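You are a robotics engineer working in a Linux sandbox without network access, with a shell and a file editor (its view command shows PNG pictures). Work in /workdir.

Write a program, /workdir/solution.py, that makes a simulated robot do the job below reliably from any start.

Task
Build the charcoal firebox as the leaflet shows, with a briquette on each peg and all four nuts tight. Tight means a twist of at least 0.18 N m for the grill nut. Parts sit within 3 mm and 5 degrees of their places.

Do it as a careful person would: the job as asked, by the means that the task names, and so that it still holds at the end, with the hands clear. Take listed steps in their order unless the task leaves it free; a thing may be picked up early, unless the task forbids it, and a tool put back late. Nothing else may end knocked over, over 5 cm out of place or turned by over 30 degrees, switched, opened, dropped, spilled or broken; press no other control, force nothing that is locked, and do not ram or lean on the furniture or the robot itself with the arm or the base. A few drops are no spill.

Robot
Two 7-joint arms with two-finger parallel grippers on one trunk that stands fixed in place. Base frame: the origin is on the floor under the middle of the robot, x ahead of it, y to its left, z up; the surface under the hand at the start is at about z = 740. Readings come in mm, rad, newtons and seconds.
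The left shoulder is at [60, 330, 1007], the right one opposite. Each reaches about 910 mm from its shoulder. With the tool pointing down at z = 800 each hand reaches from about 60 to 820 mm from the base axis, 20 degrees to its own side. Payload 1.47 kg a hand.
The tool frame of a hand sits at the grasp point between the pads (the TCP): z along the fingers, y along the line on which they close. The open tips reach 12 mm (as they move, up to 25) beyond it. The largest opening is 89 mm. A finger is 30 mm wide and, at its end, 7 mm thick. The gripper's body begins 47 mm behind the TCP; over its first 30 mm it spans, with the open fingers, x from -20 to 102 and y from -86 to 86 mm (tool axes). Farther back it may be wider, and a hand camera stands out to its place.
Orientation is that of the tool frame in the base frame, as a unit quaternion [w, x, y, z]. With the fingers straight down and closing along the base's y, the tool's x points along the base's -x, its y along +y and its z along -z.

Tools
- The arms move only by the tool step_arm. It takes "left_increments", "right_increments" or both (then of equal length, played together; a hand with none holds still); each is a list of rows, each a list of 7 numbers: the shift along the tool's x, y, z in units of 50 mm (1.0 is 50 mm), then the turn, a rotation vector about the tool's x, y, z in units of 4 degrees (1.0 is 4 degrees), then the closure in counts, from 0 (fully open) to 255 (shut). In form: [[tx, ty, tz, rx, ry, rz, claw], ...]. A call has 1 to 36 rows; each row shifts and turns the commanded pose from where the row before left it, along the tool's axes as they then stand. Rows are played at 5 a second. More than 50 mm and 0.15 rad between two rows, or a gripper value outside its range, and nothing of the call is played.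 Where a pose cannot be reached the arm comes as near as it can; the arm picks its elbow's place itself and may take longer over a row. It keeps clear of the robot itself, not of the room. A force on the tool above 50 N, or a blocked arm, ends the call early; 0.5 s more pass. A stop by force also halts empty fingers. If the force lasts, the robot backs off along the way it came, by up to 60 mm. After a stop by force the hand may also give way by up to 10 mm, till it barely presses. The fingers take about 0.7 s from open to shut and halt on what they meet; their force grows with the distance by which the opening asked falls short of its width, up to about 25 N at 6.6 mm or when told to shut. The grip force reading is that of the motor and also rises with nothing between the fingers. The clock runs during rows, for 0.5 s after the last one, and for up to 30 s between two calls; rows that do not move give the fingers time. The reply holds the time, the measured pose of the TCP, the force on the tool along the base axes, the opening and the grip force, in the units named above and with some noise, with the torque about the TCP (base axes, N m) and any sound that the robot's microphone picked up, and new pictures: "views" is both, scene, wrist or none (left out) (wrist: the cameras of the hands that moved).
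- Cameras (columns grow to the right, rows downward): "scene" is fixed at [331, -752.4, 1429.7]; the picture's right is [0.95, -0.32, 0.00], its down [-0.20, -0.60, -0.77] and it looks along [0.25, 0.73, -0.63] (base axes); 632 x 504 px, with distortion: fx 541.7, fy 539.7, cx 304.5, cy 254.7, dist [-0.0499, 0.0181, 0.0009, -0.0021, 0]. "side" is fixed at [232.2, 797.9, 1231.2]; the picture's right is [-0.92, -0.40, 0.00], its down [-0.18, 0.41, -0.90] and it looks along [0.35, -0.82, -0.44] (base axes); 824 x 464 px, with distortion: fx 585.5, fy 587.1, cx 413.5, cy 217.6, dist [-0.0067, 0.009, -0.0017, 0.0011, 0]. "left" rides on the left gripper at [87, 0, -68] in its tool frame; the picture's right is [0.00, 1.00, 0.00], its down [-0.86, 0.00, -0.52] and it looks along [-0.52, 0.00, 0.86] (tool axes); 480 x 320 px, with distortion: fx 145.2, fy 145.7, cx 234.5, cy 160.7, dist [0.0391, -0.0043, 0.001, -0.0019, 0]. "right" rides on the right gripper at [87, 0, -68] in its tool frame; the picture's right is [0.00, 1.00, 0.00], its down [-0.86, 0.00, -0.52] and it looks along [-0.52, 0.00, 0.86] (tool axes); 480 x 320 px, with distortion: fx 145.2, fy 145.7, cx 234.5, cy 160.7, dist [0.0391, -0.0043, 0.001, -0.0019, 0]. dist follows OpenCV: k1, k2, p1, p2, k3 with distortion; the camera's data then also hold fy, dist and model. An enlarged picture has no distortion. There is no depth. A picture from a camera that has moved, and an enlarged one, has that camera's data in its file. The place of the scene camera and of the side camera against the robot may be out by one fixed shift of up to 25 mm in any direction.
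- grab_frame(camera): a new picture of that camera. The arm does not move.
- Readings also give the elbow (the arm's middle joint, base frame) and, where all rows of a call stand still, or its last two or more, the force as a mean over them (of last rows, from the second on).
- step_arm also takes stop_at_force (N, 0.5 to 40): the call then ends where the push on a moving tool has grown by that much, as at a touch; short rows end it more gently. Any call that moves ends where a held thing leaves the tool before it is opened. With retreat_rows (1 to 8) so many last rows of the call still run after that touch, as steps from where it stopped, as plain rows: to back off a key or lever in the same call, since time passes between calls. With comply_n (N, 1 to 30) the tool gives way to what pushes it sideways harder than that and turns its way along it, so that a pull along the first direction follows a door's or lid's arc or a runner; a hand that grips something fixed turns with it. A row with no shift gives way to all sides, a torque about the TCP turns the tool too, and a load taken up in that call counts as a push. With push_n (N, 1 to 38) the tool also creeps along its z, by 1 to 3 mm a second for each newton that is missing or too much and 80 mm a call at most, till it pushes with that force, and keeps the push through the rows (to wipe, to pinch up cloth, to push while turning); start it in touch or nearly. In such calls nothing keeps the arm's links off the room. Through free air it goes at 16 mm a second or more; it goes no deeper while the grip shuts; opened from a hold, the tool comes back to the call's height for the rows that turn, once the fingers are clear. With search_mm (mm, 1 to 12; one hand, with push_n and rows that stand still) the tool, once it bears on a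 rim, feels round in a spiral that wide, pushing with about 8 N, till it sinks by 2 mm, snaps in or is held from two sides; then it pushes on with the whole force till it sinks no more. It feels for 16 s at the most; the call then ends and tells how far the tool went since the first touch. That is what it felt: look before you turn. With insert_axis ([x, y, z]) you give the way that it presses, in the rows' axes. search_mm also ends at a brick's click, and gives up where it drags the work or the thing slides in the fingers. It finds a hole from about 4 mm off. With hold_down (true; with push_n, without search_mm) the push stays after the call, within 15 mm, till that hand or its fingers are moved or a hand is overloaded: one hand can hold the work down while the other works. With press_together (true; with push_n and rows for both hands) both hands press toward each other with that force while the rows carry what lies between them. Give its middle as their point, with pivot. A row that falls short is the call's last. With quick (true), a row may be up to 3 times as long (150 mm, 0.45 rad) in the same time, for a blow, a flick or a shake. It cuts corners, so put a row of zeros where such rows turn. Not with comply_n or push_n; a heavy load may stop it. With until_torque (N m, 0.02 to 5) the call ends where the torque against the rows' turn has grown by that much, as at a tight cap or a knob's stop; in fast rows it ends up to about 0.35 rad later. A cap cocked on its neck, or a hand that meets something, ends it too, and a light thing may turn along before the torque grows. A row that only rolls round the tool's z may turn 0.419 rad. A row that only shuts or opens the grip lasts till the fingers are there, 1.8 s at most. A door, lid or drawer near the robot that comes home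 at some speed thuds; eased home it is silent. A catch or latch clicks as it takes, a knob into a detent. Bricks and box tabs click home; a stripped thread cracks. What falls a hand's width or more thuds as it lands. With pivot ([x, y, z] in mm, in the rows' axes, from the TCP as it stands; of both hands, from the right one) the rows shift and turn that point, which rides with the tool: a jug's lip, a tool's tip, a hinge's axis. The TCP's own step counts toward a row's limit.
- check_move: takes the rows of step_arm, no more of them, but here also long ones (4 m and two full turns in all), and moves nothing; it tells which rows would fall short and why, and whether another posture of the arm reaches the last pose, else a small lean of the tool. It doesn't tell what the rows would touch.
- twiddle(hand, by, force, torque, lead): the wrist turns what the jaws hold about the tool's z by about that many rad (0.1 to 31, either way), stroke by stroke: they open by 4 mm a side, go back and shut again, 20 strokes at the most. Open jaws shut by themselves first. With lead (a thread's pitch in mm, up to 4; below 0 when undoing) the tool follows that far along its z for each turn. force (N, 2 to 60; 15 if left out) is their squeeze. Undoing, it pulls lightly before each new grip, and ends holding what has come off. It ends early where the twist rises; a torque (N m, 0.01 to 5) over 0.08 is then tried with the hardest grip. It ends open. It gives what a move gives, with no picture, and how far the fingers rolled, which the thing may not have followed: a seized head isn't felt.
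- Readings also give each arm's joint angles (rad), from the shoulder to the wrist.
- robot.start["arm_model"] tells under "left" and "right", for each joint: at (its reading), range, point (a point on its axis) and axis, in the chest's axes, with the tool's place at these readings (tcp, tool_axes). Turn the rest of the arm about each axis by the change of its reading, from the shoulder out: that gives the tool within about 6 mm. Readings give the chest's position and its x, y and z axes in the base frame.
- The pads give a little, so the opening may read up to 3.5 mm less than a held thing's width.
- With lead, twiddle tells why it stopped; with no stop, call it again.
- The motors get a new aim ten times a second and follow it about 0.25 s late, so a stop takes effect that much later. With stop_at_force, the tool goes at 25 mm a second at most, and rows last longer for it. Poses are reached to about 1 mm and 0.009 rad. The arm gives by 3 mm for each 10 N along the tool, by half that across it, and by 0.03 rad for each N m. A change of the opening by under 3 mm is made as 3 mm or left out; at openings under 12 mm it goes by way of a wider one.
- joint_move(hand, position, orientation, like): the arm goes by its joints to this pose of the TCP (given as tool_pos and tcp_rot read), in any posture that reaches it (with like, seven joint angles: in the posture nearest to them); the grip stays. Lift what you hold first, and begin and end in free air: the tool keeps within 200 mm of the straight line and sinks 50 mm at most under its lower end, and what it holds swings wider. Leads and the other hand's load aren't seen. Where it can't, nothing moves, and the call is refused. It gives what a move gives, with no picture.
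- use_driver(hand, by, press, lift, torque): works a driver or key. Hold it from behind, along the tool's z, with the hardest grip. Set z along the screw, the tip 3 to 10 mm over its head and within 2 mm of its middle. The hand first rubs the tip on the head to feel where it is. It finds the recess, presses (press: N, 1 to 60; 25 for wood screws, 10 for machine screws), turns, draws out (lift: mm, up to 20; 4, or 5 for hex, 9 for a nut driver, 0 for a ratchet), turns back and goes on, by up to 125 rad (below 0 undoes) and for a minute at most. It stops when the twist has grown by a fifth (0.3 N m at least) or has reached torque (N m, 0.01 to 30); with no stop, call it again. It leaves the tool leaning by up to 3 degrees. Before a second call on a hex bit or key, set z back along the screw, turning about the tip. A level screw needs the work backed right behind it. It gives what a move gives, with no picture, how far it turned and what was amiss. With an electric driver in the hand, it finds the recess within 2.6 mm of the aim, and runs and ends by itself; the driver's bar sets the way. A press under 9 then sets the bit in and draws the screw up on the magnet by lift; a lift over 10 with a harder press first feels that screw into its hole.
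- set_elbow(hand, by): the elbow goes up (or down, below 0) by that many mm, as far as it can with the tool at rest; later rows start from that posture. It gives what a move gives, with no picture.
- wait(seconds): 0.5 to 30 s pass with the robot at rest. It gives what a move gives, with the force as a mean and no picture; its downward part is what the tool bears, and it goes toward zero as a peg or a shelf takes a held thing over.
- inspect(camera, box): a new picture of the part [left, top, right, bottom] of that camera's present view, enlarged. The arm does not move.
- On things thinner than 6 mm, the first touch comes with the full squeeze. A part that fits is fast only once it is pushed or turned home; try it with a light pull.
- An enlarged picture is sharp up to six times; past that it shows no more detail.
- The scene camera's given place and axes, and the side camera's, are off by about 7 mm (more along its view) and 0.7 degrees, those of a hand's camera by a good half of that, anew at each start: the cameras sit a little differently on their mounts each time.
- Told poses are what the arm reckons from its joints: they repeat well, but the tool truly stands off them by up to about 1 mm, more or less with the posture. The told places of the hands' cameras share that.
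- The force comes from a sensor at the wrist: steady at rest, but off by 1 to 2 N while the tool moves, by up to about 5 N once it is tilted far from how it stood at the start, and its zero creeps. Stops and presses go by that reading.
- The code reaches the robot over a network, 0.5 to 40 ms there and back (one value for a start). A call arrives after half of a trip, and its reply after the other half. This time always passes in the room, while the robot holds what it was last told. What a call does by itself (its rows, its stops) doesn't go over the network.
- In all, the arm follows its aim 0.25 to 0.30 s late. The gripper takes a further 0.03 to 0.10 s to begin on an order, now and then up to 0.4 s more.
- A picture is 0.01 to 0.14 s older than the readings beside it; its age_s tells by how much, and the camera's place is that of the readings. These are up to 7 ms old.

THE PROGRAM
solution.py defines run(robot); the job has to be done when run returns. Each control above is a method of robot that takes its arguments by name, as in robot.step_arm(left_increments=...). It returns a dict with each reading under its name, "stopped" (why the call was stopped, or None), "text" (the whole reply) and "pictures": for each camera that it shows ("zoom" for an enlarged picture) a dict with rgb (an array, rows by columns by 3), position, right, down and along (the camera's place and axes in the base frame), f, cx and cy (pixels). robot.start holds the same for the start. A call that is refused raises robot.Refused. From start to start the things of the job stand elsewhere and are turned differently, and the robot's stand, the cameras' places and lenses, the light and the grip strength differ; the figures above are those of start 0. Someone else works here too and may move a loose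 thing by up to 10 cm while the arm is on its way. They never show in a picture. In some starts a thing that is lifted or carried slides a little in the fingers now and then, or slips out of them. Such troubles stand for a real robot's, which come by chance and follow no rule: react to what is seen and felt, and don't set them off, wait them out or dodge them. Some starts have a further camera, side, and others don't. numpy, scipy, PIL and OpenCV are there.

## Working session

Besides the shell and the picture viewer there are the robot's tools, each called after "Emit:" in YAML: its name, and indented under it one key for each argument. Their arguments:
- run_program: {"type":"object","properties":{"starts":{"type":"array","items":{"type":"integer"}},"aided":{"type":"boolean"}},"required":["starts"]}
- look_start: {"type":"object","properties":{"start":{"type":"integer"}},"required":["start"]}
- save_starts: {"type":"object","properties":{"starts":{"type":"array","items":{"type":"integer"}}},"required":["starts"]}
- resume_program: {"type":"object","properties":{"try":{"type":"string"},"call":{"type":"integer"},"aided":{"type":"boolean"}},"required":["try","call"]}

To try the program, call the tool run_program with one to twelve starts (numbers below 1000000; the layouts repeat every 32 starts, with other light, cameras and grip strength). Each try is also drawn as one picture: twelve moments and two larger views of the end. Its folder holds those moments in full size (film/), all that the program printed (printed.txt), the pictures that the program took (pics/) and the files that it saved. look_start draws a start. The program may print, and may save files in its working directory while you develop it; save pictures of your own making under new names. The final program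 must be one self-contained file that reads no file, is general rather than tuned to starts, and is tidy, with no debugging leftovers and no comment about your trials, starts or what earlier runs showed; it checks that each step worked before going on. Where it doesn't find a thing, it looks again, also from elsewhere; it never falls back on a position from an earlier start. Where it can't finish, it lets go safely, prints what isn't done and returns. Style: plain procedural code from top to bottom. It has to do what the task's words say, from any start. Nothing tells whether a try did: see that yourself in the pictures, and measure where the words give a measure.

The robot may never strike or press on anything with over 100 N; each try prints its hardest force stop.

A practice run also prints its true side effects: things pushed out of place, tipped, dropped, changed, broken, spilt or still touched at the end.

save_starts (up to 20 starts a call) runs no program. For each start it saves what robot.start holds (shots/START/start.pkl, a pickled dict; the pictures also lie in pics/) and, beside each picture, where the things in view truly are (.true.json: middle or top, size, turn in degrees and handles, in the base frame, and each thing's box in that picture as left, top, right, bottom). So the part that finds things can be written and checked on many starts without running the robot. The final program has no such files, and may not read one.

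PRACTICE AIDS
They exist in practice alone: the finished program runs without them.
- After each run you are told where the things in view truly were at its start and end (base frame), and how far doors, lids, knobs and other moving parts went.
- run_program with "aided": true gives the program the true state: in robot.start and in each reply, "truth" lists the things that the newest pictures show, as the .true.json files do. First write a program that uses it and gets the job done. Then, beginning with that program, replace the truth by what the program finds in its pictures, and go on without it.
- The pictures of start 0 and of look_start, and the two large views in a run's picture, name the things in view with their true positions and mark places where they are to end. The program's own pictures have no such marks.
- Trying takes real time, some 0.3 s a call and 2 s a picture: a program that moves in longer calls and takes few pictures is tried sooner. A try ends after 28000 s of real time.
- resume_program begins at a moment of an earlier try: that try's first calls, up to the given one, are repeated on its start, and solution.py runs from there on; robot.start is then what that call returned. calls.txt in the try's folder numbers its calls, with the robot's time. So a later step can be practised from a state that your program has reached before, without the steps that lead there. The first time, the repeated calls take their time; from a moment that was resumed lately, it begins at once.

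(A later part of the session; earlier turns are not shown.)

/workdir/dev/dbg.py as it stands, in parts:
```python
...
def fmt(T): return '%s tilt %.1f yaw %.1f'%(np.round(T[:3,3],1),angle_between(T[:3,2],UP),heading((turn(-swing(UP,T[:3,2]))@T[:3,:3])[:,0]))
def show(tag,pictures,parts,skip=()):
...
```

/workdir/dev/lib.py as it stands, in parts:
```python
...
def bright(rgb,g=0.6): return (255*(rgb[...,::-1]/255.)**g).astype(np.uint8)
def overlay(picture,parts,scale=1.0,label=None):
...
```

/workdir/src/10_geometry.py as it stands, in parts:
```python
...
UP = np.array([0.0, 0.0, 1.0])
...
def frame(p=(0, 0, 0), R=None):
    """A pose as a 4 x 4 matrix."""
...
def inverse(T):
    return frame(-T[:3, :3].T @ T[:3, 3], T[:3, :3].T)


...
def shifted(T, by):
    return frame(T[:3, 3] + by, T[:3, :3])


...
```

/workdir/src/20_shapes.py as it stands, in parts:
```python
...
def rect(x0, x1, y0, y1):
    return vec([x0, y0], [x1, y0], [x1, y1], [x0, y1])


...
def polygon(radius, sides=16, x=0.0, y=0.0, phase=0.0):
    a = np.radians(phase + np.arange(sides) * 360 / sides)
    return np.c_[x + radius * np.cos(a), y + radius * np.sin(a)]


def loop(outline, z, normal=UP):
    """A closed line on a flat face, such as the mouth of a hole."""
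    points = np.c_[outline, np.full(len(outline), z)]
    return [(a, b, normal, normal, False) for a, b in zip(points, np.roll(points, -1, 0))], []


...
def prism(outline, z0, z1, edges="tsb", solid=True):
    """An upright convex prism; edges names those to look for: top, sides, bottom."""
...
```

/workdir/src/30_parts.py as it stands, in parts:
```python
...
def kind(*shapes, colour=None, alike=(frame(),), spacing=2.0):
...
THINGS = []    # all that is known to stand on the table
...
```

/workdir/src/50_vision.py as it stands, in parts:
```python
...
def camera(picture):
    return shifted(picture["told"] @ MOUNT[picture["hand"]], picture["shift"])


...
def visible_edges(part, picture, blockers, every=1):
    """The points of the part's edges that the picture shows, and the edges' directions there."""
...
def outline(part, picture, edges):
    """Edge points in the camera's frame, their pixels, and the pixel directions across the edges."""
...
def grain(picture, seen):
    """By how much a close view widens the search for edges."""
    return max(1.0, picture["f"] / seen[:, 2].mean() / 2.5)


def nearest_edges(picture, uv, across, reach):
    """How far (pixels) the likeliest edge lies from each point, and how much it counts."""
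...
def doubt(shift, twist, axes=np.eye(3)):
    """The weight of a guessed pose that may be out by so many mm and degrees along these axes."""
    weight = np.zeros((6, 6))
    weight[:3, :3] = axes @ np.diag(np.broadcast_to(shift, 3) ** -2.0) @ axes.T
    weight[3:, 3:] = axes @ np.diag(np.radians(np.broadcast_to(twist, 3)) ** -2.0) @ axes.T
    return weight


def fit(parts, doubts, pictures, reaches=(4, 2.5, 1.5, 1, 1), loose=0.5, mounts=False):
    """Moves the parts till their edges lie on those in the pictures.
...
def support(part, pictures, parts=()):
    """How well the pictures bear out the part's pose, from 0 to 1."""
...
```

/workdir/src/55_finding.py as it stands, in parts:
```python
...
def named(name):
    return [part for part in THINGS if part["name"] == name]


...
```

```bash
cd /workdir; cat src/60_grips.py src/70_handling.py
```

```text
# ---------------------------------------------------------------- choosing grips and moves

ACROSS, ALONG = vec(1, 0, 0), vec(0, 1, 0)
HOVER = 45.0
TABLE_TOP = {"name": "table", "pose": frame()}


def grips(width, axis, point, leans, depths, toward=-UP, margin=7.0, cost=0.0):
    """Ways to hold a part: closing along axis, the fingertips so deep beyond the point, at each lean."""
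    ways = []
    for lean, side, (rank, depth) in itertools.product(leans, (1, -1), enumerate(depths)):
        y, z = side * axis, turn(math.radians(lean) * axis) @ toward
        pose = frame(vec(*point) + z * (depth - tip_reach(width)), np.c_[np.cross(y, z), y, z])
        ways.append({"holding": pose, "taking": pose, "width": width, "slack": 2.5, "margin": margin,
                     "cost": cost + 3 * rank + 0.1 * abs(lean)})
    return ways


def both_ways(*leans):
    return sorted({sign * lean for lean in leans for sign in (1, -1)}, key=abs)


def panel_grips():
    """A far panel is pinched with the tool askew, and swings into line as it leaves its slot."""
    hinge = frame((0, 0, 80))
    return grips(2, ALONG, (0, 0, 76), both_ways(0, 8, 16, 24), (12,), margin=8) + [
        dict(way, taking=hinge @ frame(R=rot_x(skew)) @ inverse(hinge) @ way["holding"], slack=9.0,
             cost=way["cost"] + 10 + abs(skew) / 2)
        for way in grips(2, ALONG, (0, 0, 80), both_ways(0, 12), (8,), margin=9) for skew in both_ways(7, 13, 19)]


def knob_grips():
    """The slide by its knob, with the fingers just clear of its face."""
    return [way for lean in (15, 30, 5, 45, 60) for way in
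            grips(14, ACROSS, vec(0, -3, 40) - rot_x(lean) @ vec(0, 16, 0), (lean,), (0, -3), margin=5)]


GRIPS = {
    "ash pan": grips(2, ALONG, (0, -44, 12), both_ways(0, 8), (6, 4)),
    "grate": grips(78.8, unit(vec(1, 1, 0)), (0, 0, 26), both_ways(0, 10, 20), (10, 6), margin=5),
    "briquette": grips(33, ACROSS, (0, 0, 30), both_ways(0, 10, 20, 30, 40), (9, 4, -1))
    + grips(38, ALONG, (0, 0, 22), both_ways(30, 45, 60, 90), (10, 5), cost=15),
    "post": grips(18, ACROSS, (0, 0, 88), both_ways(0, 8, 16, 24, 32), (14,))
    + grips(18, ACROSS, (0, 0, 70), both_ways(45, 55, 90), (4, 1, -2), cost=20),
    "side panel": panel_grips(),
    "front panel": panel_grips(),
    "slide": knob_grips()
    + grips(64, ACROSS, (0, 0, 38), both_ways(0, 25, 45, 55, 65), (8, 5.5, 3), toward=-ALONG, cost=10),
    "grill": grips(43.2, ALONG, (0, 0, 2.5), both_ways(0, 6, 12), (5,), margin=3.2)
    + grips(43.2, ALONG, (0, 19, 2.5), both_ways(0, 6, 12), (5,), margin=3.2, cost=8),
    "nut": grips(25.5, ACROSS, (0, 0, 8), (0, 15, 30, 45, 60, 90, 135, 180), (4.5, 2), margin=6),
}

# How each part can be set down on the table, to be taken afresh, and what that costs.
SET_DOWN = {
    "ash pan": [(0, spun(LEVEL, 90, 45))],
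    "grate": [(0, spun(LEVEL, 90, 45))],
    "grill": [(0, spun(LEVEL, 180, 45))],
    "briquette": [(0, LEVEL), (20, spun([rot_y(90)], 180, 45))],
    "post": [(0, spun([rot_x(90)], 360, 45))],
    "slide": [(10, spun([rot_x(65)], 360, 45))],
    "nut": [(0, LEVEL), (40, spun([rot_x(90)], 360, 90))],
}


def strain(hand, T, rise, most_lean=57.0):
    """A cost for working at this pose and so far above it; infinite where the arm cannot."""
    lean = math.degrees(math.atan2(math.hypot(T[0, 2], T[1, 2]), -T[2, 2]))
    if lean > most_lean:
        return math.inf
    spare = min(spare_reach(hand, T), spare_reach(hand, shifted(T, rise * UP)))
    twist = abs(lean_and_roll(hand, T)[1] - 180)
    if spare < 6 or twist > 150 or np.hypot(*wrist(hand, T)[:2]) < 190:
        return math.inf
    return 0.2 * lean + 0.03 * twist + 0.2 * max(0.0, twist - 115) + 0.6 * max(0.0, 25 - spare)


def options_at(part, base, place, rise, cost=0.0, most_lean=57.0):
    """The part at this place on the base, in each of the turns in which it looks the same."""
    return [{"base": base, "place": place @ S, "pose": base["pose"] @ place @ S, "rise": rise, "cost": cost,
             "most lean": most_lean} for S in part["alike"]]


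def ranked(hand, grip, options):
    costs = [(o["cost"] + strain(hand, o["pose"] @ grip, o["rise"], o["most lean"]), o) for o in options]
    return sorted([pair for pair in costs if pair[0] < math.inf], key=lambda pair: pair[0])


def roomiest(choices, grip, width, margins, around):
    """Of the ranked options, the best that leaves the fingers room: (cost, option, opening)."""
    best = (math.inf, None, None)
    for (cost, option), (rank, margin) in itertools.product(choices, enumerate(margins)):
        if cost + 3 * rank < best[0]:
            T, wide = option["pose"] @ grip, min(max(width + 2 * margin, 13), FULL_OPENING)
            room = min(clearance(T, gripper(wide), around), clearance(T, gripper(width), around),
                       clearance(shifted(T, 15 * UP), gripper(wide), around))
            total = cost + 3 * rank + 5 * max(0.0, 3.5 - room)
            if room > 0.8 and total < best[0]:
                best = (total, option, wide)
    return best


def plan_move(part, goals, hands=HANDS):
    """The best hand and grip to take the part from where it is to one of the goals, or None."""
    around = surroundings(without(THINGS, part.get("stands for", part)))
    starts = options_at(part, TABLE_TOP, part["pose"], HOVER)
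    plan = {"cost": math.inf}
    for way, hand in itertools.product(sorted(GRIPS[part["name"]], key=lambda way: way["cost"]), hands):
        ends = ranked(hand, way["holding"], goals) if way["cost"] < plan["cost"] else []
        begins = ranked(hand, way["taking"], starts) if ends else []
        if not begins or way["cost"] + begins[0][0] + ends[0][0] >= plan["cost"]:
            continue
        taking, start, width = roomiest(begins, way["taking"], way["width"],
                                        sorted({way["margin"], min(way["margin"], 4.0)}, reverse=True), around)
        if way["cost"] + taking + ends[0][0] < plan["cost"]:
            leaving, goal, _ = roomiest(ends, way["holding"], way["width"], [3.0], around)
            if way["cost"] + taking + leaving < plan["cost"]:
                plan = {"cost": way["cost"] + taking + leaving, "hand": hand, "way": way, "start": start["pose"],
                        "goal": goal, "opening": width}
    return plan if plan["cost"] < math.inf else None


def free_spot(part, keep_off=()):
    """A bare spot of the table, handy for both arms, with room for the part and a hand around it."""
    spots = np.array([(x, y, TABLE + 4) for x in range(330, 561, 15) for y in range(-330, 421, 15)], float)
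    spots = spots[spots[:, 0] > FIELD[ON_TABLE][:, 0].min() + 80 + part["radius"]]
    others = solids_of(without(THINGS, part) + list(keep_off))
    room = np.min([distances(spots + height * UP, others) for height in (0, 20)], 0) - part["radius"]
    return spots[np.argmax(np.minimum(room, 70) - 0.1 * np.hypot(spots[:, 0] - 400, spots[:, 1]))]


def stopovers(part, keep_off=()):
    """Where the part can be set down between two grips: how it then rests, and how it may be let go."""
    name, spot, stops = part["name"], free_spot(part, keep_off), []
    for cost, turns in SET_DOWN.get(name, []):
        for pose in [resting(name, R, spot, TABLE) for R in turns]:
            stops.append((pose, [option for drop in ((0, 5) if name == "nut" else (0,)) for option in
                                 options_at(part, TABLE_TOP, shifted(pose, drop * UP), 30, cost + drop)]))
    if name == "slide":
        for rack, S in itertools.product(named("rack"), HALF_TURN):
            place = frame((-45, SLIDE_SLOT, 8)) @ S
            stops.append((rack["pose"] @ place, options_at(part, rack, place, 16 + 22)))
    return stops


def next_move(part, goals, hands=HANDS):
    """The first of up to three moves that bring the part to one of the goals, or None."""
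    for moves in (1, 2, 3):
        plan = plan_move(part, goals, hands) or plan_move(part, goals)
        if plan or moves == 3:
            return plan
        onward = [(plan_move({**part, "pose": pose, "stands for": part}, goals), options)
                  for pose, options in stopovers(part)]
        goals = [dict(o, cost=o["cost"] + then["cost"]) for then, options in onward if then for o in options]


# ---------------------------------------------------------------- handling parts

def set_opening(hand, width):
    CLAW[hand] = float(np.clip(round((FULL_OPENING - width) / 0.35), 0, 255))
    command("step_arm", **{hand + "_increments": still(hand)})


def shut(hand):
    CLAW[hand] = 255.0
    command("step_arm", **{hand + "_increments": still(hand, 2)})


def feel(hand, goal, step, limit):
    """Goes straight to the goal in short rows; returns whether a push of so many newtons ended that."""
    stopped = play({hand: line(hand, tool(hand), goal, step)}, stop_at_force=limit)
    say("feel", hand, stopped, np.round(tool(hand)[:3, 3] - goal[:3, 3], 1), force(hand))
    return bool(stopped)


def adjust(hand, goal, points=np.zeros((1, 3)), within=0.3):
    """Brings points that ride with the tool over the places that they have at the goal, as exactly as it can."""
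    for attempt in range(5):
        here, there = apply(tool(hand), points), apply(goal, points)
        say("adjust", np.round((there - here).mean(0), 2), np.round(np.abs(there - here)[:, :2].max(), 2), np.round(np.degrees(rotvec(goal[:3, :3] @ tool(hand)[:3, :3].T)), 2))
        twist = rotvec(goal[:3, :3] @ tool(hand)[:3, :3].T)
        if np.linalg.norm(twist[:2]) < 0.01:
            twist[:2] = 0
            if np.linalg.norm((there - here)[:, :2], axis=1).max() < within + 0.06 * attempt \
                    and abs((there - here)[:, 2].mean()) < 1.5:
                break
        aim = frame(there.mean(0) - turn(twist) @ here.mean(0), turn(twist)) @ tool(hand)
        if play({hand: line(hand, tool(hand), aim, 8.0)}):
            raise Trouble(f"the {hand} hand met something")


def back_off(hand, height):
    play({hand: line(hand, tool(hand), within_reach(hand, shifted(tool(hand), height * UP)), 15.0)})


def park(hand):
    travel({hand: parking(hand)})


def make_room(hand, *spots):
    """Sends the other hand away if it is near one of the spots where this hand is to work."""
    other = OTHER[hand]
    side = 1 if other == "left" else -1
    for spot in spots:
        away = tool(other)[:3, 3] - spot
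        if np.hypot(*away[:2]) < 260 or away[1] * side < 60:
            park(other)
            return


def corners(part):
    return apply(part["pose"], part["corners"])


def view_of(hand, part, wanted, facing=None):
    """Goes where the hand's camera sees the part from about that direction, and takes a picture."""
    travel({hand: viewpoint(hand, centre(part), wanted, 170 + part["radius"], facing, seen_through=[part])})
    return photo_of(hand, corners(part), 18)


def refit(part, pictures, span=6.0):
    """Fits a loose part afresh near its known place; returns whether the pictures show it there."""
    others = without(THINGS, part)
    THINGS[:] = others
    turns = [turn(np.radians(v)) for v in grid(1, 1, 1, 0) * (2 if "panel" in part["name"] else 0)]
    poses = [part["pose"] @ frame(R=R) for R in turns[:1 if "panel" not in part["name"] else None]]
    poses = best_poses(part, poses, grid(1.5, span, span, 3), pictures, 1.5, keep=2) + [part["pose"]]
    trials = [settle(part["name"], poses, pictures)]
    if part["name"] in ("briquette", "nut", "slide") and len(pictures) > 1:
        trials.append(find_at(part["name"], centre(part), pictures, span + 3))
    best = max(trials, key=lambda trial: trial["support"])
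    THINGS.append(part)
    say("refit", part["name"], [round(t["support"], 2) for t in trials], np.round(centre(best) - centre(part), 1), fmt(best["pose"]))
    show("refit", pictures, [best], [part])
    if best["support"] > 0.42:
        part["pose"] = best["pose"]
    return best["support"] > 0.42


def examine(hand, part, facing=None):
    """Looks at a loose part closely from two sides; returns the pictures."""
    toward_arm = heading(LINK[hand] - centre(part))
    sides = [direction(toward_arm + 70, 25), direction(toward_arm - 70, 25)]
    if part["name"] == "slide":
        edge = heading(part["pose"][:3, 0])
        sides = [direction(edge + 90, 45), direction(edge - 90, 45)]
    make_room(hand, centre(part))
    pictures = [view_of(hand, part, side, facing) for side in sides]
    if not refit(part, pictures):
        raise Lost(part)
    return pictures


def take(part, plan, pictures):
    """Picks the part up as planned, after a last look at it from just above."""
    hand, way = plan["hand"], plan["way"]
    part["pose"] = plan["start"]
    make_room(hand, centre(part))
    set_opening(hand, plan["opening"])
    travel({hand: shifted(part["pose"] @ way["taking"], HOVER * UP)})
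    last = photo_of(hand, corners(part))
    pictures = [p for p in pictures if p["hand"] == hand] + [last]
    refine(part, doubt(1.5, 1.5), best_poses(part, [part["pose"]], grid(1.0, 4, 4, 2), [last], 1.0), pictures,
           [1.0] * (len(pictures) - 1) + [0.1])
    say("last look", round(support(part, [last]), 2), np.round(gap(part["pose"], plan["start"]), 1))
    show("last", [last], [part])
    if support(part, [last]) < 0.33:
        raise Lost(part)
    grasp = part["pose"] @ way["taking"]
    adjust(hand, shifted(grasp, (HOVER - 10) * UP), within=0.7)
    if feel(hand, shifted(grasp, 5 * UP), 5.0, 7) or feel(hand, grasp, 1.7, 7):
        back_off(hand, HOVER)
        raise Lost(part)
    shut(hand)
    say("shut", opening(hand), way["width"])
    if not -3.5 < opening(hand) - way["width"] < way["slack"] or opening(hand) < 0.9:
        set_opening(hand, plan["opening"])
        back_off(hand, HOVER)
        raise Lost(part)
    part.update(grip=inverse(way["holding"]), width=way["width"])
    HELD[hand] = part
    feel(hand, shifted(tool(hand), 24 * UP), 4.0, 18)
    back_off(hand, 25)
    check_grip(hand, [photo_of(hand, corners(part), 25)])


def trust(hand, pictures):
    """How far each camera may stand off its told place, as reckoned from this hand."""
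    return [0.05 if picture["hand"] == hand else 1.0 for picture in pictures]


def still_held(hand):
    part = HELD[hand]
    if opening(hand) < max(part["width"] - 7, 0.5 * part["width"]):
        del HELD[hand]
        raise Lost(part)


def check_grip(hand, pictures):
    """Measures how the part sits in the fingers: it may have slid or turned between the pads."""
    still_held(hand)
    part, T = HELD[hand], tool(hand)
    pad = T @ frame((0, 0, tip_reach(opening(hand)) - 10))
    turned = [pad @ frame(R=rot_y(a)) @ inverse(pad) @ part["pose"] for a in range(-42, 43, 3)]
    shifts = grid(1.5, 24, 0, 27, axes=T[:3, :3])
    before = part["pose"]
    refine(part, doubt((1.5, 0.7, 1.5), (1.0, 1.5, 1.0), T[:3, :3]), best_poses(part, turned, shifts, pictures, 1.5),
           pictures, trust(hand, pictures))
    slip = inverse(pad) @ part["pose"] @ inverse(before) @ pad
    say("grip", np.round(slip[:3, 3], 1), np.round(np.degrees(rotvec(slip[:3, :3])), 1))
    part["grip"] = inverse(T) @ part["pose"]
    show("grip", pictures, [part])


def let_go(hand, margin=3.0):
    part = HELD.pop(hand)
    set_opening(hand, max(part["width"] + 2 * margin, 13))
    return part
```

```bash
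cd /workdir; cat src/80_building.py src/85_survey.py; echo ------; cat dev/dbg.py dev/t7.py dev/lib.py dev/go.sh dev/lg.sh dev/build.sh dev/c7.py dev/t9.py dev/mos.py
```

```text
# ---------------------------------------------------------------- building

# How far above its seat each part first meets what guides it, and what that is.
ENTRY = {"ash pan": 4, "grate": 7, "briquette": 26, "post": 14, "side panel": 90, "front panel": 90, "slide": 42,
         "grill": 16, "nut": 11.6}
APPROACH = 22.0
GUIDES = {"grate": "ash pan", "briquette": "grate", "side panel": "post", "front panel": "post",
          "slide": "front panel", "grill": "post", "nut": "post"}


def hearth():
    return named("hearth")[0]


def built():
    return [part for part in THINGS if "place" in part]


def follow_hearth():
    """What is built goes where the hearth goes."""
    for part in built():
        part["pose"] = hearth()["pose"] @ part["sits"]


def guides_of(name, place):
    guides = [part for part in built() if part["name"] == GUIDES.get(name)]
    reach = {"nut": 10, "side panel": 70, "front panel": 70}.get(name, 100)
    return [part for part in guides if np.linalg.norm((part["place"] - place)[:2, 3]) < reach]


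def guided(pose, guides):
    """The pose, shifted and turned as far as its guides stand off their places."""
    if not guides:
        return pose
    due, found = [], []
    for part in guides:
        top = part["corners"][part["corners"][:, 2] > part["corners"][:, 2].max() - 45]
        due.append(apply(nearest_alike(part, hearth()["pose"] @ part["place"], part["pose"]), top)[:, :2] @ (1, 1j))
        found.append(apply(part["pose"], top)[:, :2] @ (1, 1j))
    due, found = np.concatenate(due), np.concatenate(found)
    R = rot_z(np.angle(np.vdot(due - due.mean(), found - found.mean()), deg=True))
    return frame(vec(found.mean().real, found.mean().imag, 0) - R @ vec(due.mean().real, due.mean().imag, 0), R) @ pose


def watch(hand, seat, rise):
    """Sets the other hand's camera where it sees this hand's part go in, from its own side."""
    other, part = OTHER[hand], HELD[hand]
    side, T = 1 if other == "left" else -1, seat @ inverse(part["grip"])
    azimuth = side * np.clip(120 + wrap(side * heading(T[:3, 1]) - 120, 180), 75, 140)
    target = apply(seat, part["middle"])
    target[2] = apply(seat, part["corners"])[:, 2].min() + rise - 8
    working = [hand_as_thing(shifted(T, height * UP), part["width"], 10.0) for height in (0, rise, rise + 80)]
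    travel({other: viewpoint(other, target, direction(azimuth, 55), 330, avoid=working, seen_through=built() + [part])})


def locate(base, guides, pictures, hand):
    """Measures the base, these parts on it and what the hand holds, all against each other."""
    held, before, loose = [HELD[hand]] if hand in HELD else [], base["pose"], trust(hand, pictures)
    turned = [before @ frame(R=rot_z(a)) for a in (-1.5, 0, 1.5)]
    refine(base, doubt((1.5, 1.5, 0.5), (0.1, 0.1, 0.5)),
           best_poses(base, turned, grid(0.8, 6, 6, 0), pictures, 0.8, keep=2, most=200), pictures, loose)
    follow_hearth()
    for part in guides:
        refine(part, doubt((1, 1, 0.5), 1), best_poses(part, [part["pose"]], grid(0.7, 4, 4, 0), pictures, 0.7),
               pictures, loose)
    fit([base] + guides + held, [doubt((1, 1, 0.5), (0.1, 0.1, 0.5))] + [doubt((1, 1, 0.5), 1)] * len(guides)
        + [doubt((1, 0.7, 1), 1, tool(hand)[:3, :3])] * len(held), pictures, (2, 1.5, 1, 1), loose)
    for part in guides:
        part["sits"] = inverse(hearth()["pose"]) @ part["pose"]
    follow_hearth()
    for part in held:
        part["grip"] = inverse(tool(hand)) @ part["pose"]
    say("build", np.round(gap(before, base["pose"]), 2), [round(support(p, pictures), 2) for p in [base] + guides + held],
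        np.round(pictures[-1]["shift"], 1), [np.round((p["sits"] - p["place"])[:3, 3], 1) for p in guides if "place" in p])
    show("build", pictures, [base] + guides + held)


def lower(hand, entry, seat):
    """Lowers the held part from its entry to its seat; returns by how much it stopped short."""
    part = HELD[hand]
    height = corners(part)[:, 2]
    leading = apply(part["grip"], part["corners"][height < height.min() + 3])
    above = shifted(entry, 4 * UP)
    adjust(hand, above @ inverse(part["grip"]), leading)
    start, depth = tool(hand), entry[2, 3] - seat[2, 3]
    marks = [(shifted(entry, -min(7, depth) * UP), 1.2), (shifted(seat, 4 * UP), 4.0), (shifted(seat, -2 * UP), 1.0)]
    for pose, step in marks if depth > 14 else marks[2:]:
        if feel(hand, pose @ inverse(above) @ start, step, 6):
            break
    return part["pose"][2, 3] - seat[2, 3]


def put_in(hand, goal):
    """Lines the held part up with its place by the cameras of both hands, and lowers it in."""
    part, base, rise = HELD[hand], goal["base"], goal["rise"]
    guides = guides_of(part["name"], goal["place"]) if base is hearth() else []
    seat = base["pose"] @ goal["place"]
    travel({hand: shifted(seat, rise * UP) @ inverse(part["grip"])})
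    watch(hand, seat, rise)
    mouth = apply(seat, part["middle"])
    mouth[2] = corners(part)[:, 2].min() - APPROACH
    pictures = [photo_of(h, np.r_[corners(part), mouth + grid(45, 45, 45, 0)]) for h in (hand, OTHER[hand])]
    check_grip(hand, pictures)
    locate(base, guides, pictures, hand)
    entry = shifted(guided(base["pose"] @ goal["place"], guides), (rise - APPROACH) * UP)
    seat = guided(base["pose"] @ goal["place"], [] if "panel" in part["name"] else guides)
    short = lower(hand, entry, seat)
    say("short", round(short, 1))
    if part["name"] == "nut":
        screw_on(hand)
    else:
        let_go(hand)
    back_off(hand, 45)
    part["pose"] = seat
    if base is hearth():
        part.update(place=goal["place"], sits=inverse(base["pose"]) @ seat)
    locate(base, [part], [photo_of(h, corners(part), 30) for h in (hand, OTHER[hand])], hand)


def set_down(hand, goal):
    part = HELD[hand]
    T = goal["pose"] @ inverse(part["grip"])
    make_room(hand, T[:3, 3])
    travel({hand: shifted(T, goal["rise"] * UP)})
    check_grip(hand, [photo_of(hand, corners(part), 25)])
    T = goal["pose"] @ inverse(part["grip"])
    if not feel(hand, shifted(T, 6 * UP), 4.0, 5):
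        feel(hand, shifted(T, -1.5 * UP), 1.0, 3)
    let_go(hand, 4.0)
    back_off(hand, 45)


def install(name, place):
    part = min([part for part in named(name) if "place" not in part], key=lambda part: centre(part)[0])
    while "place" not in part:
        goals = options_at(part, hearth(), place, ENTRY[name] + APPROACH, most_lean=3.0 if name == "nut" else 57.0)
        plan = next_move(part, goals)
        pictures = examine(plan["hand"], part, plan["start"] @ plan["way"]["taking"])
        plan = next_move(part, goals, [plan["hand"]])
        say("plan", name, plan["hand"], round(plan["cost"], 1), plan["opening"], fmt(plan["start"] @ plan["way"]["taking"] @ frame(R=DOWN)), plan["goal"]["base"]["name"], fmt(plan["goal"]["pose"] @ plan["way"]["holding"] @ frame(R=DOWN)))
        take(part, plan, pictures)
        if plan["goal"]["base"] is TABLE_TOP:
            set_down(plan["hand"], plan["goal"])
        else:
            put_in(plan["hand"], plan["goal"])


# ---------------------------------------------------------------- getting ready

OVERHEAD = rot_y(-16) @ downward(180)
WIDE = [115, 35, 355, 195]


def look_down(spots, height=1140.0):
    """Wide pictures from above; spots gives, for each hand, the point to look down on."""
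    travel({hand: within_reach(hand, frame(vec(*spot, height) - OVERHEAD @ CAMERA[:3, 3], OVERHEAD), 15)
            for hand, spot in spots.items()})
    return [photo(hand, WIDE) for hand in spots]


def survey():
    stations = [((470, 470), (480, -90)), ((730, 450), (740, -100)), ((730, 180), (760, -370)),
                ((470, 180), (480, -370))]
    return [picture for spots in stations for picture in look_down(dict(zip(HANDS, spots)))]


def calibrate(overview):
    """Finds how the cameras sit on the hands, from the hearth seen at three turns of each wrist."""
    base, pictures = hearth(), []
    base["pose"] = facing_robot(base)
    for hand, side in zip(HANDS, (1, -1)):
        make_room(hand, centre(base))
        for azimuth, slant, yaw in ((90, 28, 90), (180, 10, 180), (180, 35, 270)):
            travel({hand: viewpoint(hand, centre(base), direction(azimuth * side, slant), 300,
                                    frame(R=downward(yaw * side)))})
            pictures.append(photo_of(hand, corners(base), 25))
    fit([base], [ON_LEVEL], pictures, (16, 12, 8, 6, 4, 2.5, 1.5, 1), mounts=True)
    fit([base], [ON_LEVEL], pictures + overview, (3, 2, 1.5, 1, 1), mounts=True)
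    return pictures


def get_ready():
    overview = survey()
    find_table(overview)
    find_clutter(overview)
    find("hearth", overview, at_once=1)
    close_ups = calibrate(overview)
    find_rack(overview)
    find_board(overview)
    fixed = named("hearth") + named("rack") + named("board")
    fit(fixed, [ON_LEVEL] * len(fixed), close_ups + overview, (3, 2, 1.5, 1, 1), mounts=True)
    for name, count in (("ash pan", 1), ("grate", 1), ("briquette", 4), ("slide", 1), ("nut", 4)):
        find(name, overview, count)


------
import pickle, time, traceback
np.set_printoptions(precision=2,suppress=True,linewidth=200,legacy='1.25')
LOG=[]; COUNT=[0]
_command=command
def command(name,**a):
    COUNT[0]+=1
    return _command(name,**a)
def say(*a):
    with open('log.txt','a') as f: print('%4d %6.1f'%(COUNT[0],READING.get('t',0)),*a,file=f)
def fmt(T): return '%s tilt %.1f yaw %.1f'%(np.round(T[:3,3],1),angle_between(T[:3,2],UP),heading((turn(-swing(UP,T[:3,2]))@T[:3,:3])[:,0]))
def show(tag,pictures,parts,skip=()):
    ims=[]; keep=list(THINGS); THINGS[:]=without(THINGS,*skip)
    for p in pictures:
        im=(255*(p['rgb'][...,::-1]/255.)**.6).astype(np.uint8).copy()
        for part in parts:
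            e=visible_edges(part,p,blockers_of(part,p,parts))
            for u in project(p,apply(part['pose'],e[:,:3])):
                cv2.circle(im,tuple(np.round(u*16).astype(int)),9,(0,255,0) if part['colour']=='red' else (0,0,255),-1,cv2.LINE_AA,4)
        ims.append(im)
    THINGS[:]=keep
    cv2.imwrite('v%04d_%s.jpg'%(COUNT[0],tag),np.hstack(ims),[1,88])
def dump(tag):
    pickle.dump(dict(THINGS=THINGS,MOUNT=MOUNT,CLAW=CLAW,HELD=HELD,WOOD=WOOD,ON_TABLE=ON_TABLE,count=COUNT[0]),open('state_%04d.pkl'%COUNT[0],'wb')); say('STATE',tag)
def restore(path):
    D=pickle.load(open(path,'rb'))
    for t in D['THINGS']:
        if t['name'] in KINDS: t.update(KINDS[t['name']])
    THINGS[:]=D['THINGS']; MOUNT.update(D['MOUNT']); CLAW.update(D['CLAW']); HELD.update(D['HELD']); WOOD.update(D['WOOD']); ON_TABLE[:]=D['ON_TABLE']; COUNT[0]=D['count']
def connect(robot):
    LINK.update(robot=robot,left=vec(60,330,1007),right=vec(60,-330,1007)); READING.update(robot.start); CLAW.update(left=0,right=0)
    P=robot.start.get('pictures',{}); LINK['lenses']={h:P.get(h,{'f':145.2,'cx':234.5,'cy':160.7}) for h in HANDS}

def slim(o):
    if isinstance(o,dict) and 'rgb' in o: return {k:v for k,v in o.items() if k not in ('soft','maps','colours')}
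    if isinstance(o,(list,tuple)): return type(o)(slim(v) for v in o)
    if isinstance(o,dict) and "pose" not in o: return {k:slim(v) for k,v in o.items()}
    return o
def recorded(f):
    def g(*a,**k):
        pickle.dump(dict(args=slim(a),kw=k,THINGS=THINGS,HELD=HELD,MOUNT=MOUNT,READING=READING,WOOD=WOOD,CLAW=CLAW,lenses={h:{q:LINK['lenses'][h][q] for q in ('f','cx','cy')} for h in HANDS}),open('case_%04d_%s.pkl'%(COUNT[0],f.__name__),'wb'))
        return f(*a,**k)
    return g
for _n in ('locate','check_grip','refit'): globals()[_n]=recorded(globals()[_n])
def crash(): dump('crash')
RESUME,FIRST,LAST='/workdir/runs/022_start26/state_0455.pkl',14,16
def run(robot):
    connect(robot)
    try:
        if RESUME: restore(RESUME)
        else: get_ready(); dump('ready')
        for name,place in STEPS[FIRST:LAST]:
            install(name,place); dump(name)
    except Exception:
        say(traceback.format_exc()); recorded(crash)(); print(traceback.format_exc()[-100:])
import sys,glob,pickle,json,time
sys.path.insert(0,'/workdir/dev')
from mos import mosaic
for _f in sorted(glob.glob("/workdir/src/*.py")): exec(compile(open(_f).read(),_f,'exec'))
np.set_printoptions(precision=2,suppress=True,linewidth=170)
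def bright(rgb,g=0.6): return (255*(rgb[...,::-1]/255.)**g).astype(np.uint8)
def overlay(picture,parts,scale=1.0,label=None):
    im=cv2.resize(bright(picture['rgb']),None,fx=scale,fy=scale,interpolation=cv2.INTER_CUBIC)
    for part in parts:
        if not len(part['edges']): continue
        e=visible_edges(part,picture,blockers_of(part,picture,parts))
        for u in project(picture,apply(part['pose'],e[:,:3])):
            cv2.circle(im,tuple(np.round(((u+.5)*scale-.5)*16).astype(int)),9,(0,255,0) if part['colour']=='red' else (0,0,255),-1,cv2.LINE_AA,4)
    if label: cv2.putText(im,label,(3,14),0,0.45,(0,255,255),1)
    return im
SHOWN=[]
def say(*a): print(*a)
def show(ims,cols=3,out='/workdir/pics/a.png',skip=()):
    if isinstance(ims,str):
        keep=list(THINGS); THINGS[:]=without(THINGS,*skip); SHOWN.extend(overlay(p,out,label=ims) for p in cols); THINGS[:]=keep
    else: cv2.imwrite(out,mosaic(ims,cols))
def fmt(T): return '%s tilt %.1f yaw %.1f'%(np.round(T[:3,3],1),angle_between(T[:3,2],UP),heading((turn(-swing(UP,T[:3,2]))@T[:3,:3])[:,0]))
LINK.update(left=vec(60,330,1007),right=vec(60,-330,1007))
NAMES={'cast iron hearth':'hearth','corner post':'post','draft slide':'slide','fire grate':'grate','hex briquette':'briquette'}
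def surveys(): return sorted(glob.glob('/workdir/runs/009_*/survey.pkl')+glob.glob('/workdir/runs/010_*/survey.pkl'))
def load(f):
    D=pickle.load(open(f,'rb')); THINGS.clear()
    for h in HANDS: MOUNT[h]=frame()
    for p in D['survey']+D['cal']: developed(p)
    D['truth']=list({(t['name'],tuple(t['centre'])):dict(t,name=NAMES.get(t['name'],t['name'])) for t in D['truth']}.values())
    D['start']=f.split('start')[-1].split('/')[0]
    return D
def truthcal(D):
    H=[t for t in D['truth'] if t['name']=='hearth'][0]
    h=thing('hearth',frame((*H['centre'][:2],740),rot_z(H['yaw'])))
    for p in D['cal']+D['survey']: p['shift']=np.zeros(3)
    fit([h],[doubt((30,30,.5),(.1,.1,10))],D['cal'],(16,12,8,6,4,2.5,1.5,1,1),mounts=True)
    return h,H
def ortho(pics,z=748,step=2.0,box=(230,1000,-620,760)):
    x,y=np.meshgrid(np.arange(box[1],box[0],-step),np.arange(box[3],box[2],-step),indexing='ij')
    P=np.stack([x,y,np.full_like(x,z)],-1); best=np.full(x.shape,1e9); out=np.zeros(x.shape+(3,),np.uint8)
    for p in pics:
        uv=project(p,P).astype(np.float32); d=np.linalg.norm(P[...,:2]-camera(p)[:2,3],axis=2); ok=inside(p,uv)&(d<best)
        out[ok]=cv2.remap(bright(p['rgb']),uv,None,cv2.INTER_LINEAR)[ok]; best[ok]=d[ok]
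    return out
def case(f):
    D=pickle.load(open(f,'rb')); THINGS[:]=D['THINGS']; HELD.clear(); HELD.update(D['HELD']); MOUNT.update(D['MOUNT']); READING.clear(); READING.update(D['READING']); WOOD.update(D['WOOD']); CLAW.update(D['CLAW']); LINK['lenses']=D['lenses']
    for t in THINGS:
        if t['name'] in KINDS: t.update(KINDS[t['name']])
    for a in D['args']:
        if isinstance(a,list):
            for p in a:
                if isinstance(p,dict) and 'rgb' in p: developed(p)
    return D['args']
#!/bin/sh
# go.sh run call first last : build a test that resumes there
cd /workdir; d=$(ls -d runs/$1*); f=$(printf "%s/state_%04d.pkl" /workdir/$d $2)
sed -i "1s#.*#RESUME,FIRST,LAST='$f',$3,$4#" dev/t7.py; dev/build.sh dev/dbg.py dev/t7.py
#!/bin/sh
# lg.sh run [extra exclude pattern]
grep -v "adjust\|feel .* None\|refine${2:+\\|$2}" /workdir/runs/$1*/log.txt | sed 's/stopped in row.*tool got/STOP/; s/array//g; s/  */ /g' | cut -c1-${W:-200} | head -${N:-70}
#!/bin/sh
# build.sh [extra dev files...] : src + extras -> solution.py
cd /workdir && cat src/*.py "$@" > solution.py && python -c "
s=open('solution.py').read().rstrip('\n')+'\n'; open('solution.py','w').write(s); compile(s,'solution.py','exec'); print(s.count('\n'),'lines')"
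from lib import *
P,=case(glob.glob('../runs/024_start26/case_*crash2*')[0])
for v in P.values():
    for p in v: developed(p)
if __name__=='__main__': show([bright(p['rgb']) for v in P.values() for p in v],3)
def run(robot):
    connect(robot); restore('/workdir/runs/022_start26/state_0455.pkl'); park('right'); set_opening('left',88)
    rack=named('rack')[0]['pose']; P={}
    def look(tag,target,half,dirs,dist=150):
        P[tag]=[]
        for az,sl in dirs:
            travel({'left':viewpoint('left',target,direction(az,sl),dist,seen_through=THINGS)})
            P[tag].append(photo_of('left',target+grid(half,half,half,half*.0),6))
    look('pegs',apply(rack,(-45,-58.5,23)),32,[(90,20),(180,25),(270,25)])
    for i,n in enumerate(named('nut')[2:]): look('nut%d'%i,centre(n),14,[(90,45),(180,50),(200,10)])
    look('rails',apply(hearth()['pose'],(0,-63,74)),38,[(180,55),(120,45),(180,15)],190)
    recorded(crash2)(P)
def crash2(P): pass
import sys,cv2,numpy as np
def mosaic(ims,cols,scale=1.0,labels=None):
    h=max(i.shape[0] for i in ims); w=max(i.shape[1] for i in ims)
    rows=-(-len(ims)//cols); M=np.zeros((rows*h,cols*w,3),np.uint8)
    for k,i in enumerate(ims):
        i=i.copy()
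        if labels: cv2.putText(i,str(labels[k]),(3,14),0,0.5,(0,255,255),1)
        M[k//cols*h:k//cols*h+i.shape[0],k%cols*w:k%cols*w+i.shape[1]]=i
    return M if scale==1 else cv2.resize(M,None,fx=scale,fy=scale,interpolation=cv2.INTER_AREA if scale<1 else cv2.INTER_CUBIC)
if __name__=='__main__':
    out,cols,scale=sys.argv[1],int(sys.argv[2]),float(sys.argv[3]); fs=sys.argv[4:]
    cv2.imwrite(out,mosaic([cv2.imread(f) for f in fs],cols,scale,[f.split('/')[-1][:-4] for f in fs]))
```

```bash
cd /workdir/dev; cat > c8.py <<'E'
from c7 import *
rack=named('rack')[0]
print(fmt(rack['pose']))
ims=[overlay(p,[rack],1.5) for p in P['pegs']]+[cv2.resize(bright(p['rgb']),None,fx=1.5,fy=1.5) for p in P['pegs']]
show([ims[i] for i in (0,3,1,4,2,5)],2)
print([ (p['rgb'].shape,p['f']) for p in P['pegs']])
E
python c8.py
```

```text
[635.  410.5 739.7] tilt 0.0 yaw -89.9
[((320, 480, 3), 448.9), ((320, 480, 3), 432.2), ((320, 480, 3), 451.6)]
```

View /workdir/pics/a.png

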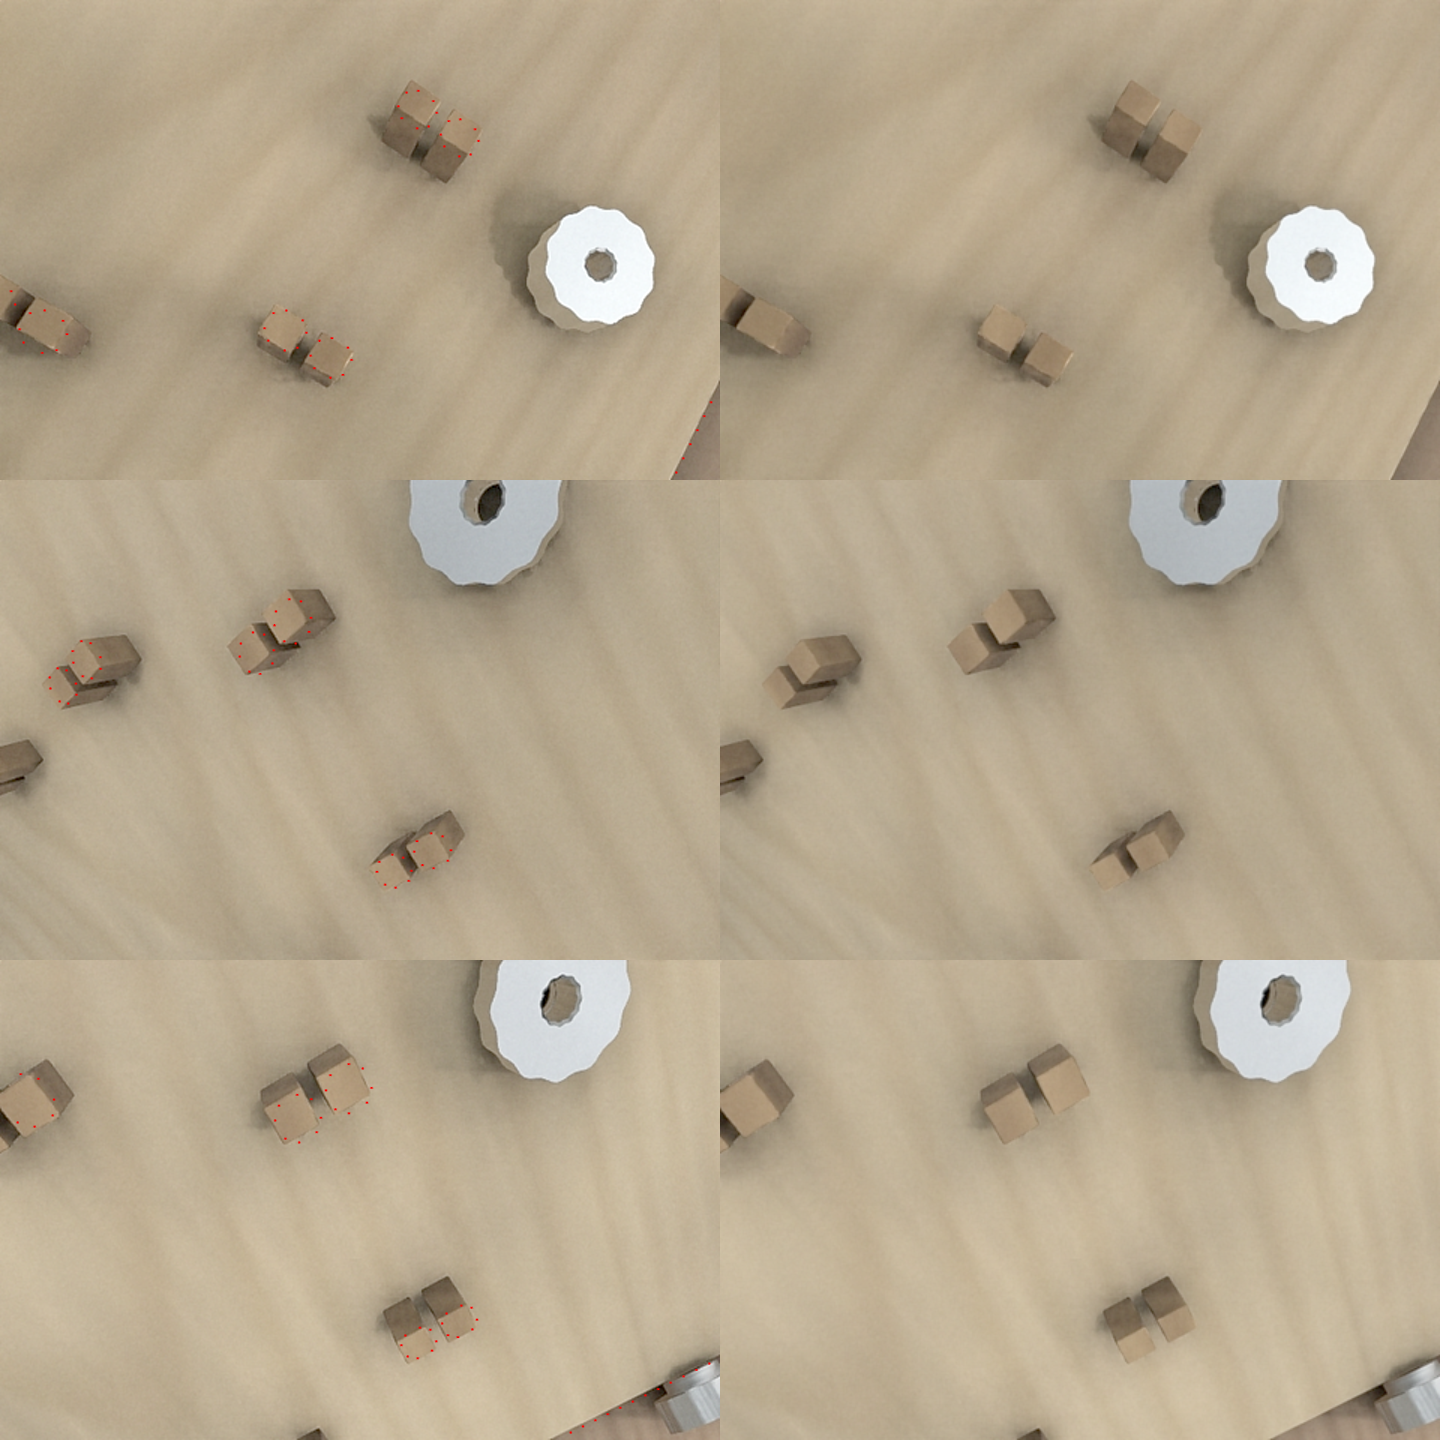

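```bash
cd /workdir/dev; cat > pf.py <<'E'
from lib import *
def pfit(build,p0,pose,pics,weight,reaches=(3,2,1.5,1,1,1),loose=.3,name='x',fixed=()):
    """alternate pose fit and shape fit; build(params)->kind with constant number of edge points"""
    p=np.array(p0,float); part={'name':name,'pose':pose,**build(p)}
    for reach in reaches:
      for it in range(3):
        part.update(build(p)); fit([part],[weight],pics,(reach,),loose)
        J=[];M=[];W=[]
        E0=part['edges']; D=[]
        for k in range(len(p)):
            q=p.copy(); q[k]+=1e-4; D.append((build(q)['edges'][:,:3]-E0[:,:3])/1e-4)
        D=np.array(D)
        part['edges']=np.c_[E0,np.arange(len(E0))]
        for pic in pics:
            e=visible_edges(part,pic,pic['hands'])
            if len(e)<4: continue
            idx=e[:,13].astype(int)
            seen,uv,across=outline(part,pic,e); sc=grain(pic,seen)
            miss,worth=nearest_edges(pic,uv,across,reach*sc)
            pull=np.c_[across,-np.sum(across*seen[:,:2],1)/seen[:,2]]*pic['f']/seen[:,2:]
            push=pull@camera(pic)[:3,:3].T; own=push@part['pose'][:3,:3]
            J.append(np.c_[np.einsum('kni,ni->nk',D[:,idx],own),push]/sc); M.append(miss/sc); W.append(worth/(1+(2*miss/sc/reach)**2))
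        J,M,W=map(np.concatenate,(J,M,W))
        pr=np.eye(J.shape[1])*.3
        for k in fixed: pr[k,k]=1e6
        st=np.linalg.solve(J.T@(J*W[:,None])+pr,J.T@(W*M)); p+=st[:len(p)]; part['pose']=shifted(part['pose'],st[len(p):])
        part['edges']=E0
    part.update(build(p))
    return p,part
E
cat > c8.py <<'E'
from c7 import *
from pf import pfit
rack=named('rack')[0]; THINGS[:]=[]
def build(p):
    X,hx,g,t,h=p
    return kind(*[prism(rect(x-hx,x+hx,*sorted((s*g,s*(g+t)))),0,h,'tsb') for x in (-X,X) for s in (-1,1)],spacing=1.37)
p,part=pfit(build,[27,3.5,1.5,7.4,15.5],rack['pose']@frame((-45,-58.5,8)),P['pegs'],doubt(2,(.1,.1,2)))
print(p,fmt(part['pose']),fmt(inverse(rack['pose'])@part['pose']),support(part,P['pegs']),[q['shift'] for q in P['pegs']])
ims=[overlay(q,[part],1.5) for q in P['pegs']]
def nb(p):
    R,r0,zc,H,rh,rl=p
    return kind(prism(polygon(R,16),zc,H), prism(polygon(r0,12),0,zc,"sb"), loop(polygon(rh,10),H), loop(polygon(rl,10),0,-UP),spacing=1.5)
show(ims+[cv2.resize(bright(q['rgb']),None,fx=1.5,fy=1.5) for q in P['nut0']+P['nut1']],3)
E
python c8.py
```

```text
[27.47  3.39  1.44  7.5  15.68] [577.2 454.8 748.3] tilt 0.1 yaw -90.0 [-44.4 -57.8   8.6] tilt 0.2 yaw -0.1 0.6572999107080516 [array([ 0.09, -0.18,  0.07]), array([-0.06,  0.24, -0.08]), array([-0.03, -0.06,  0.  ])]
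```

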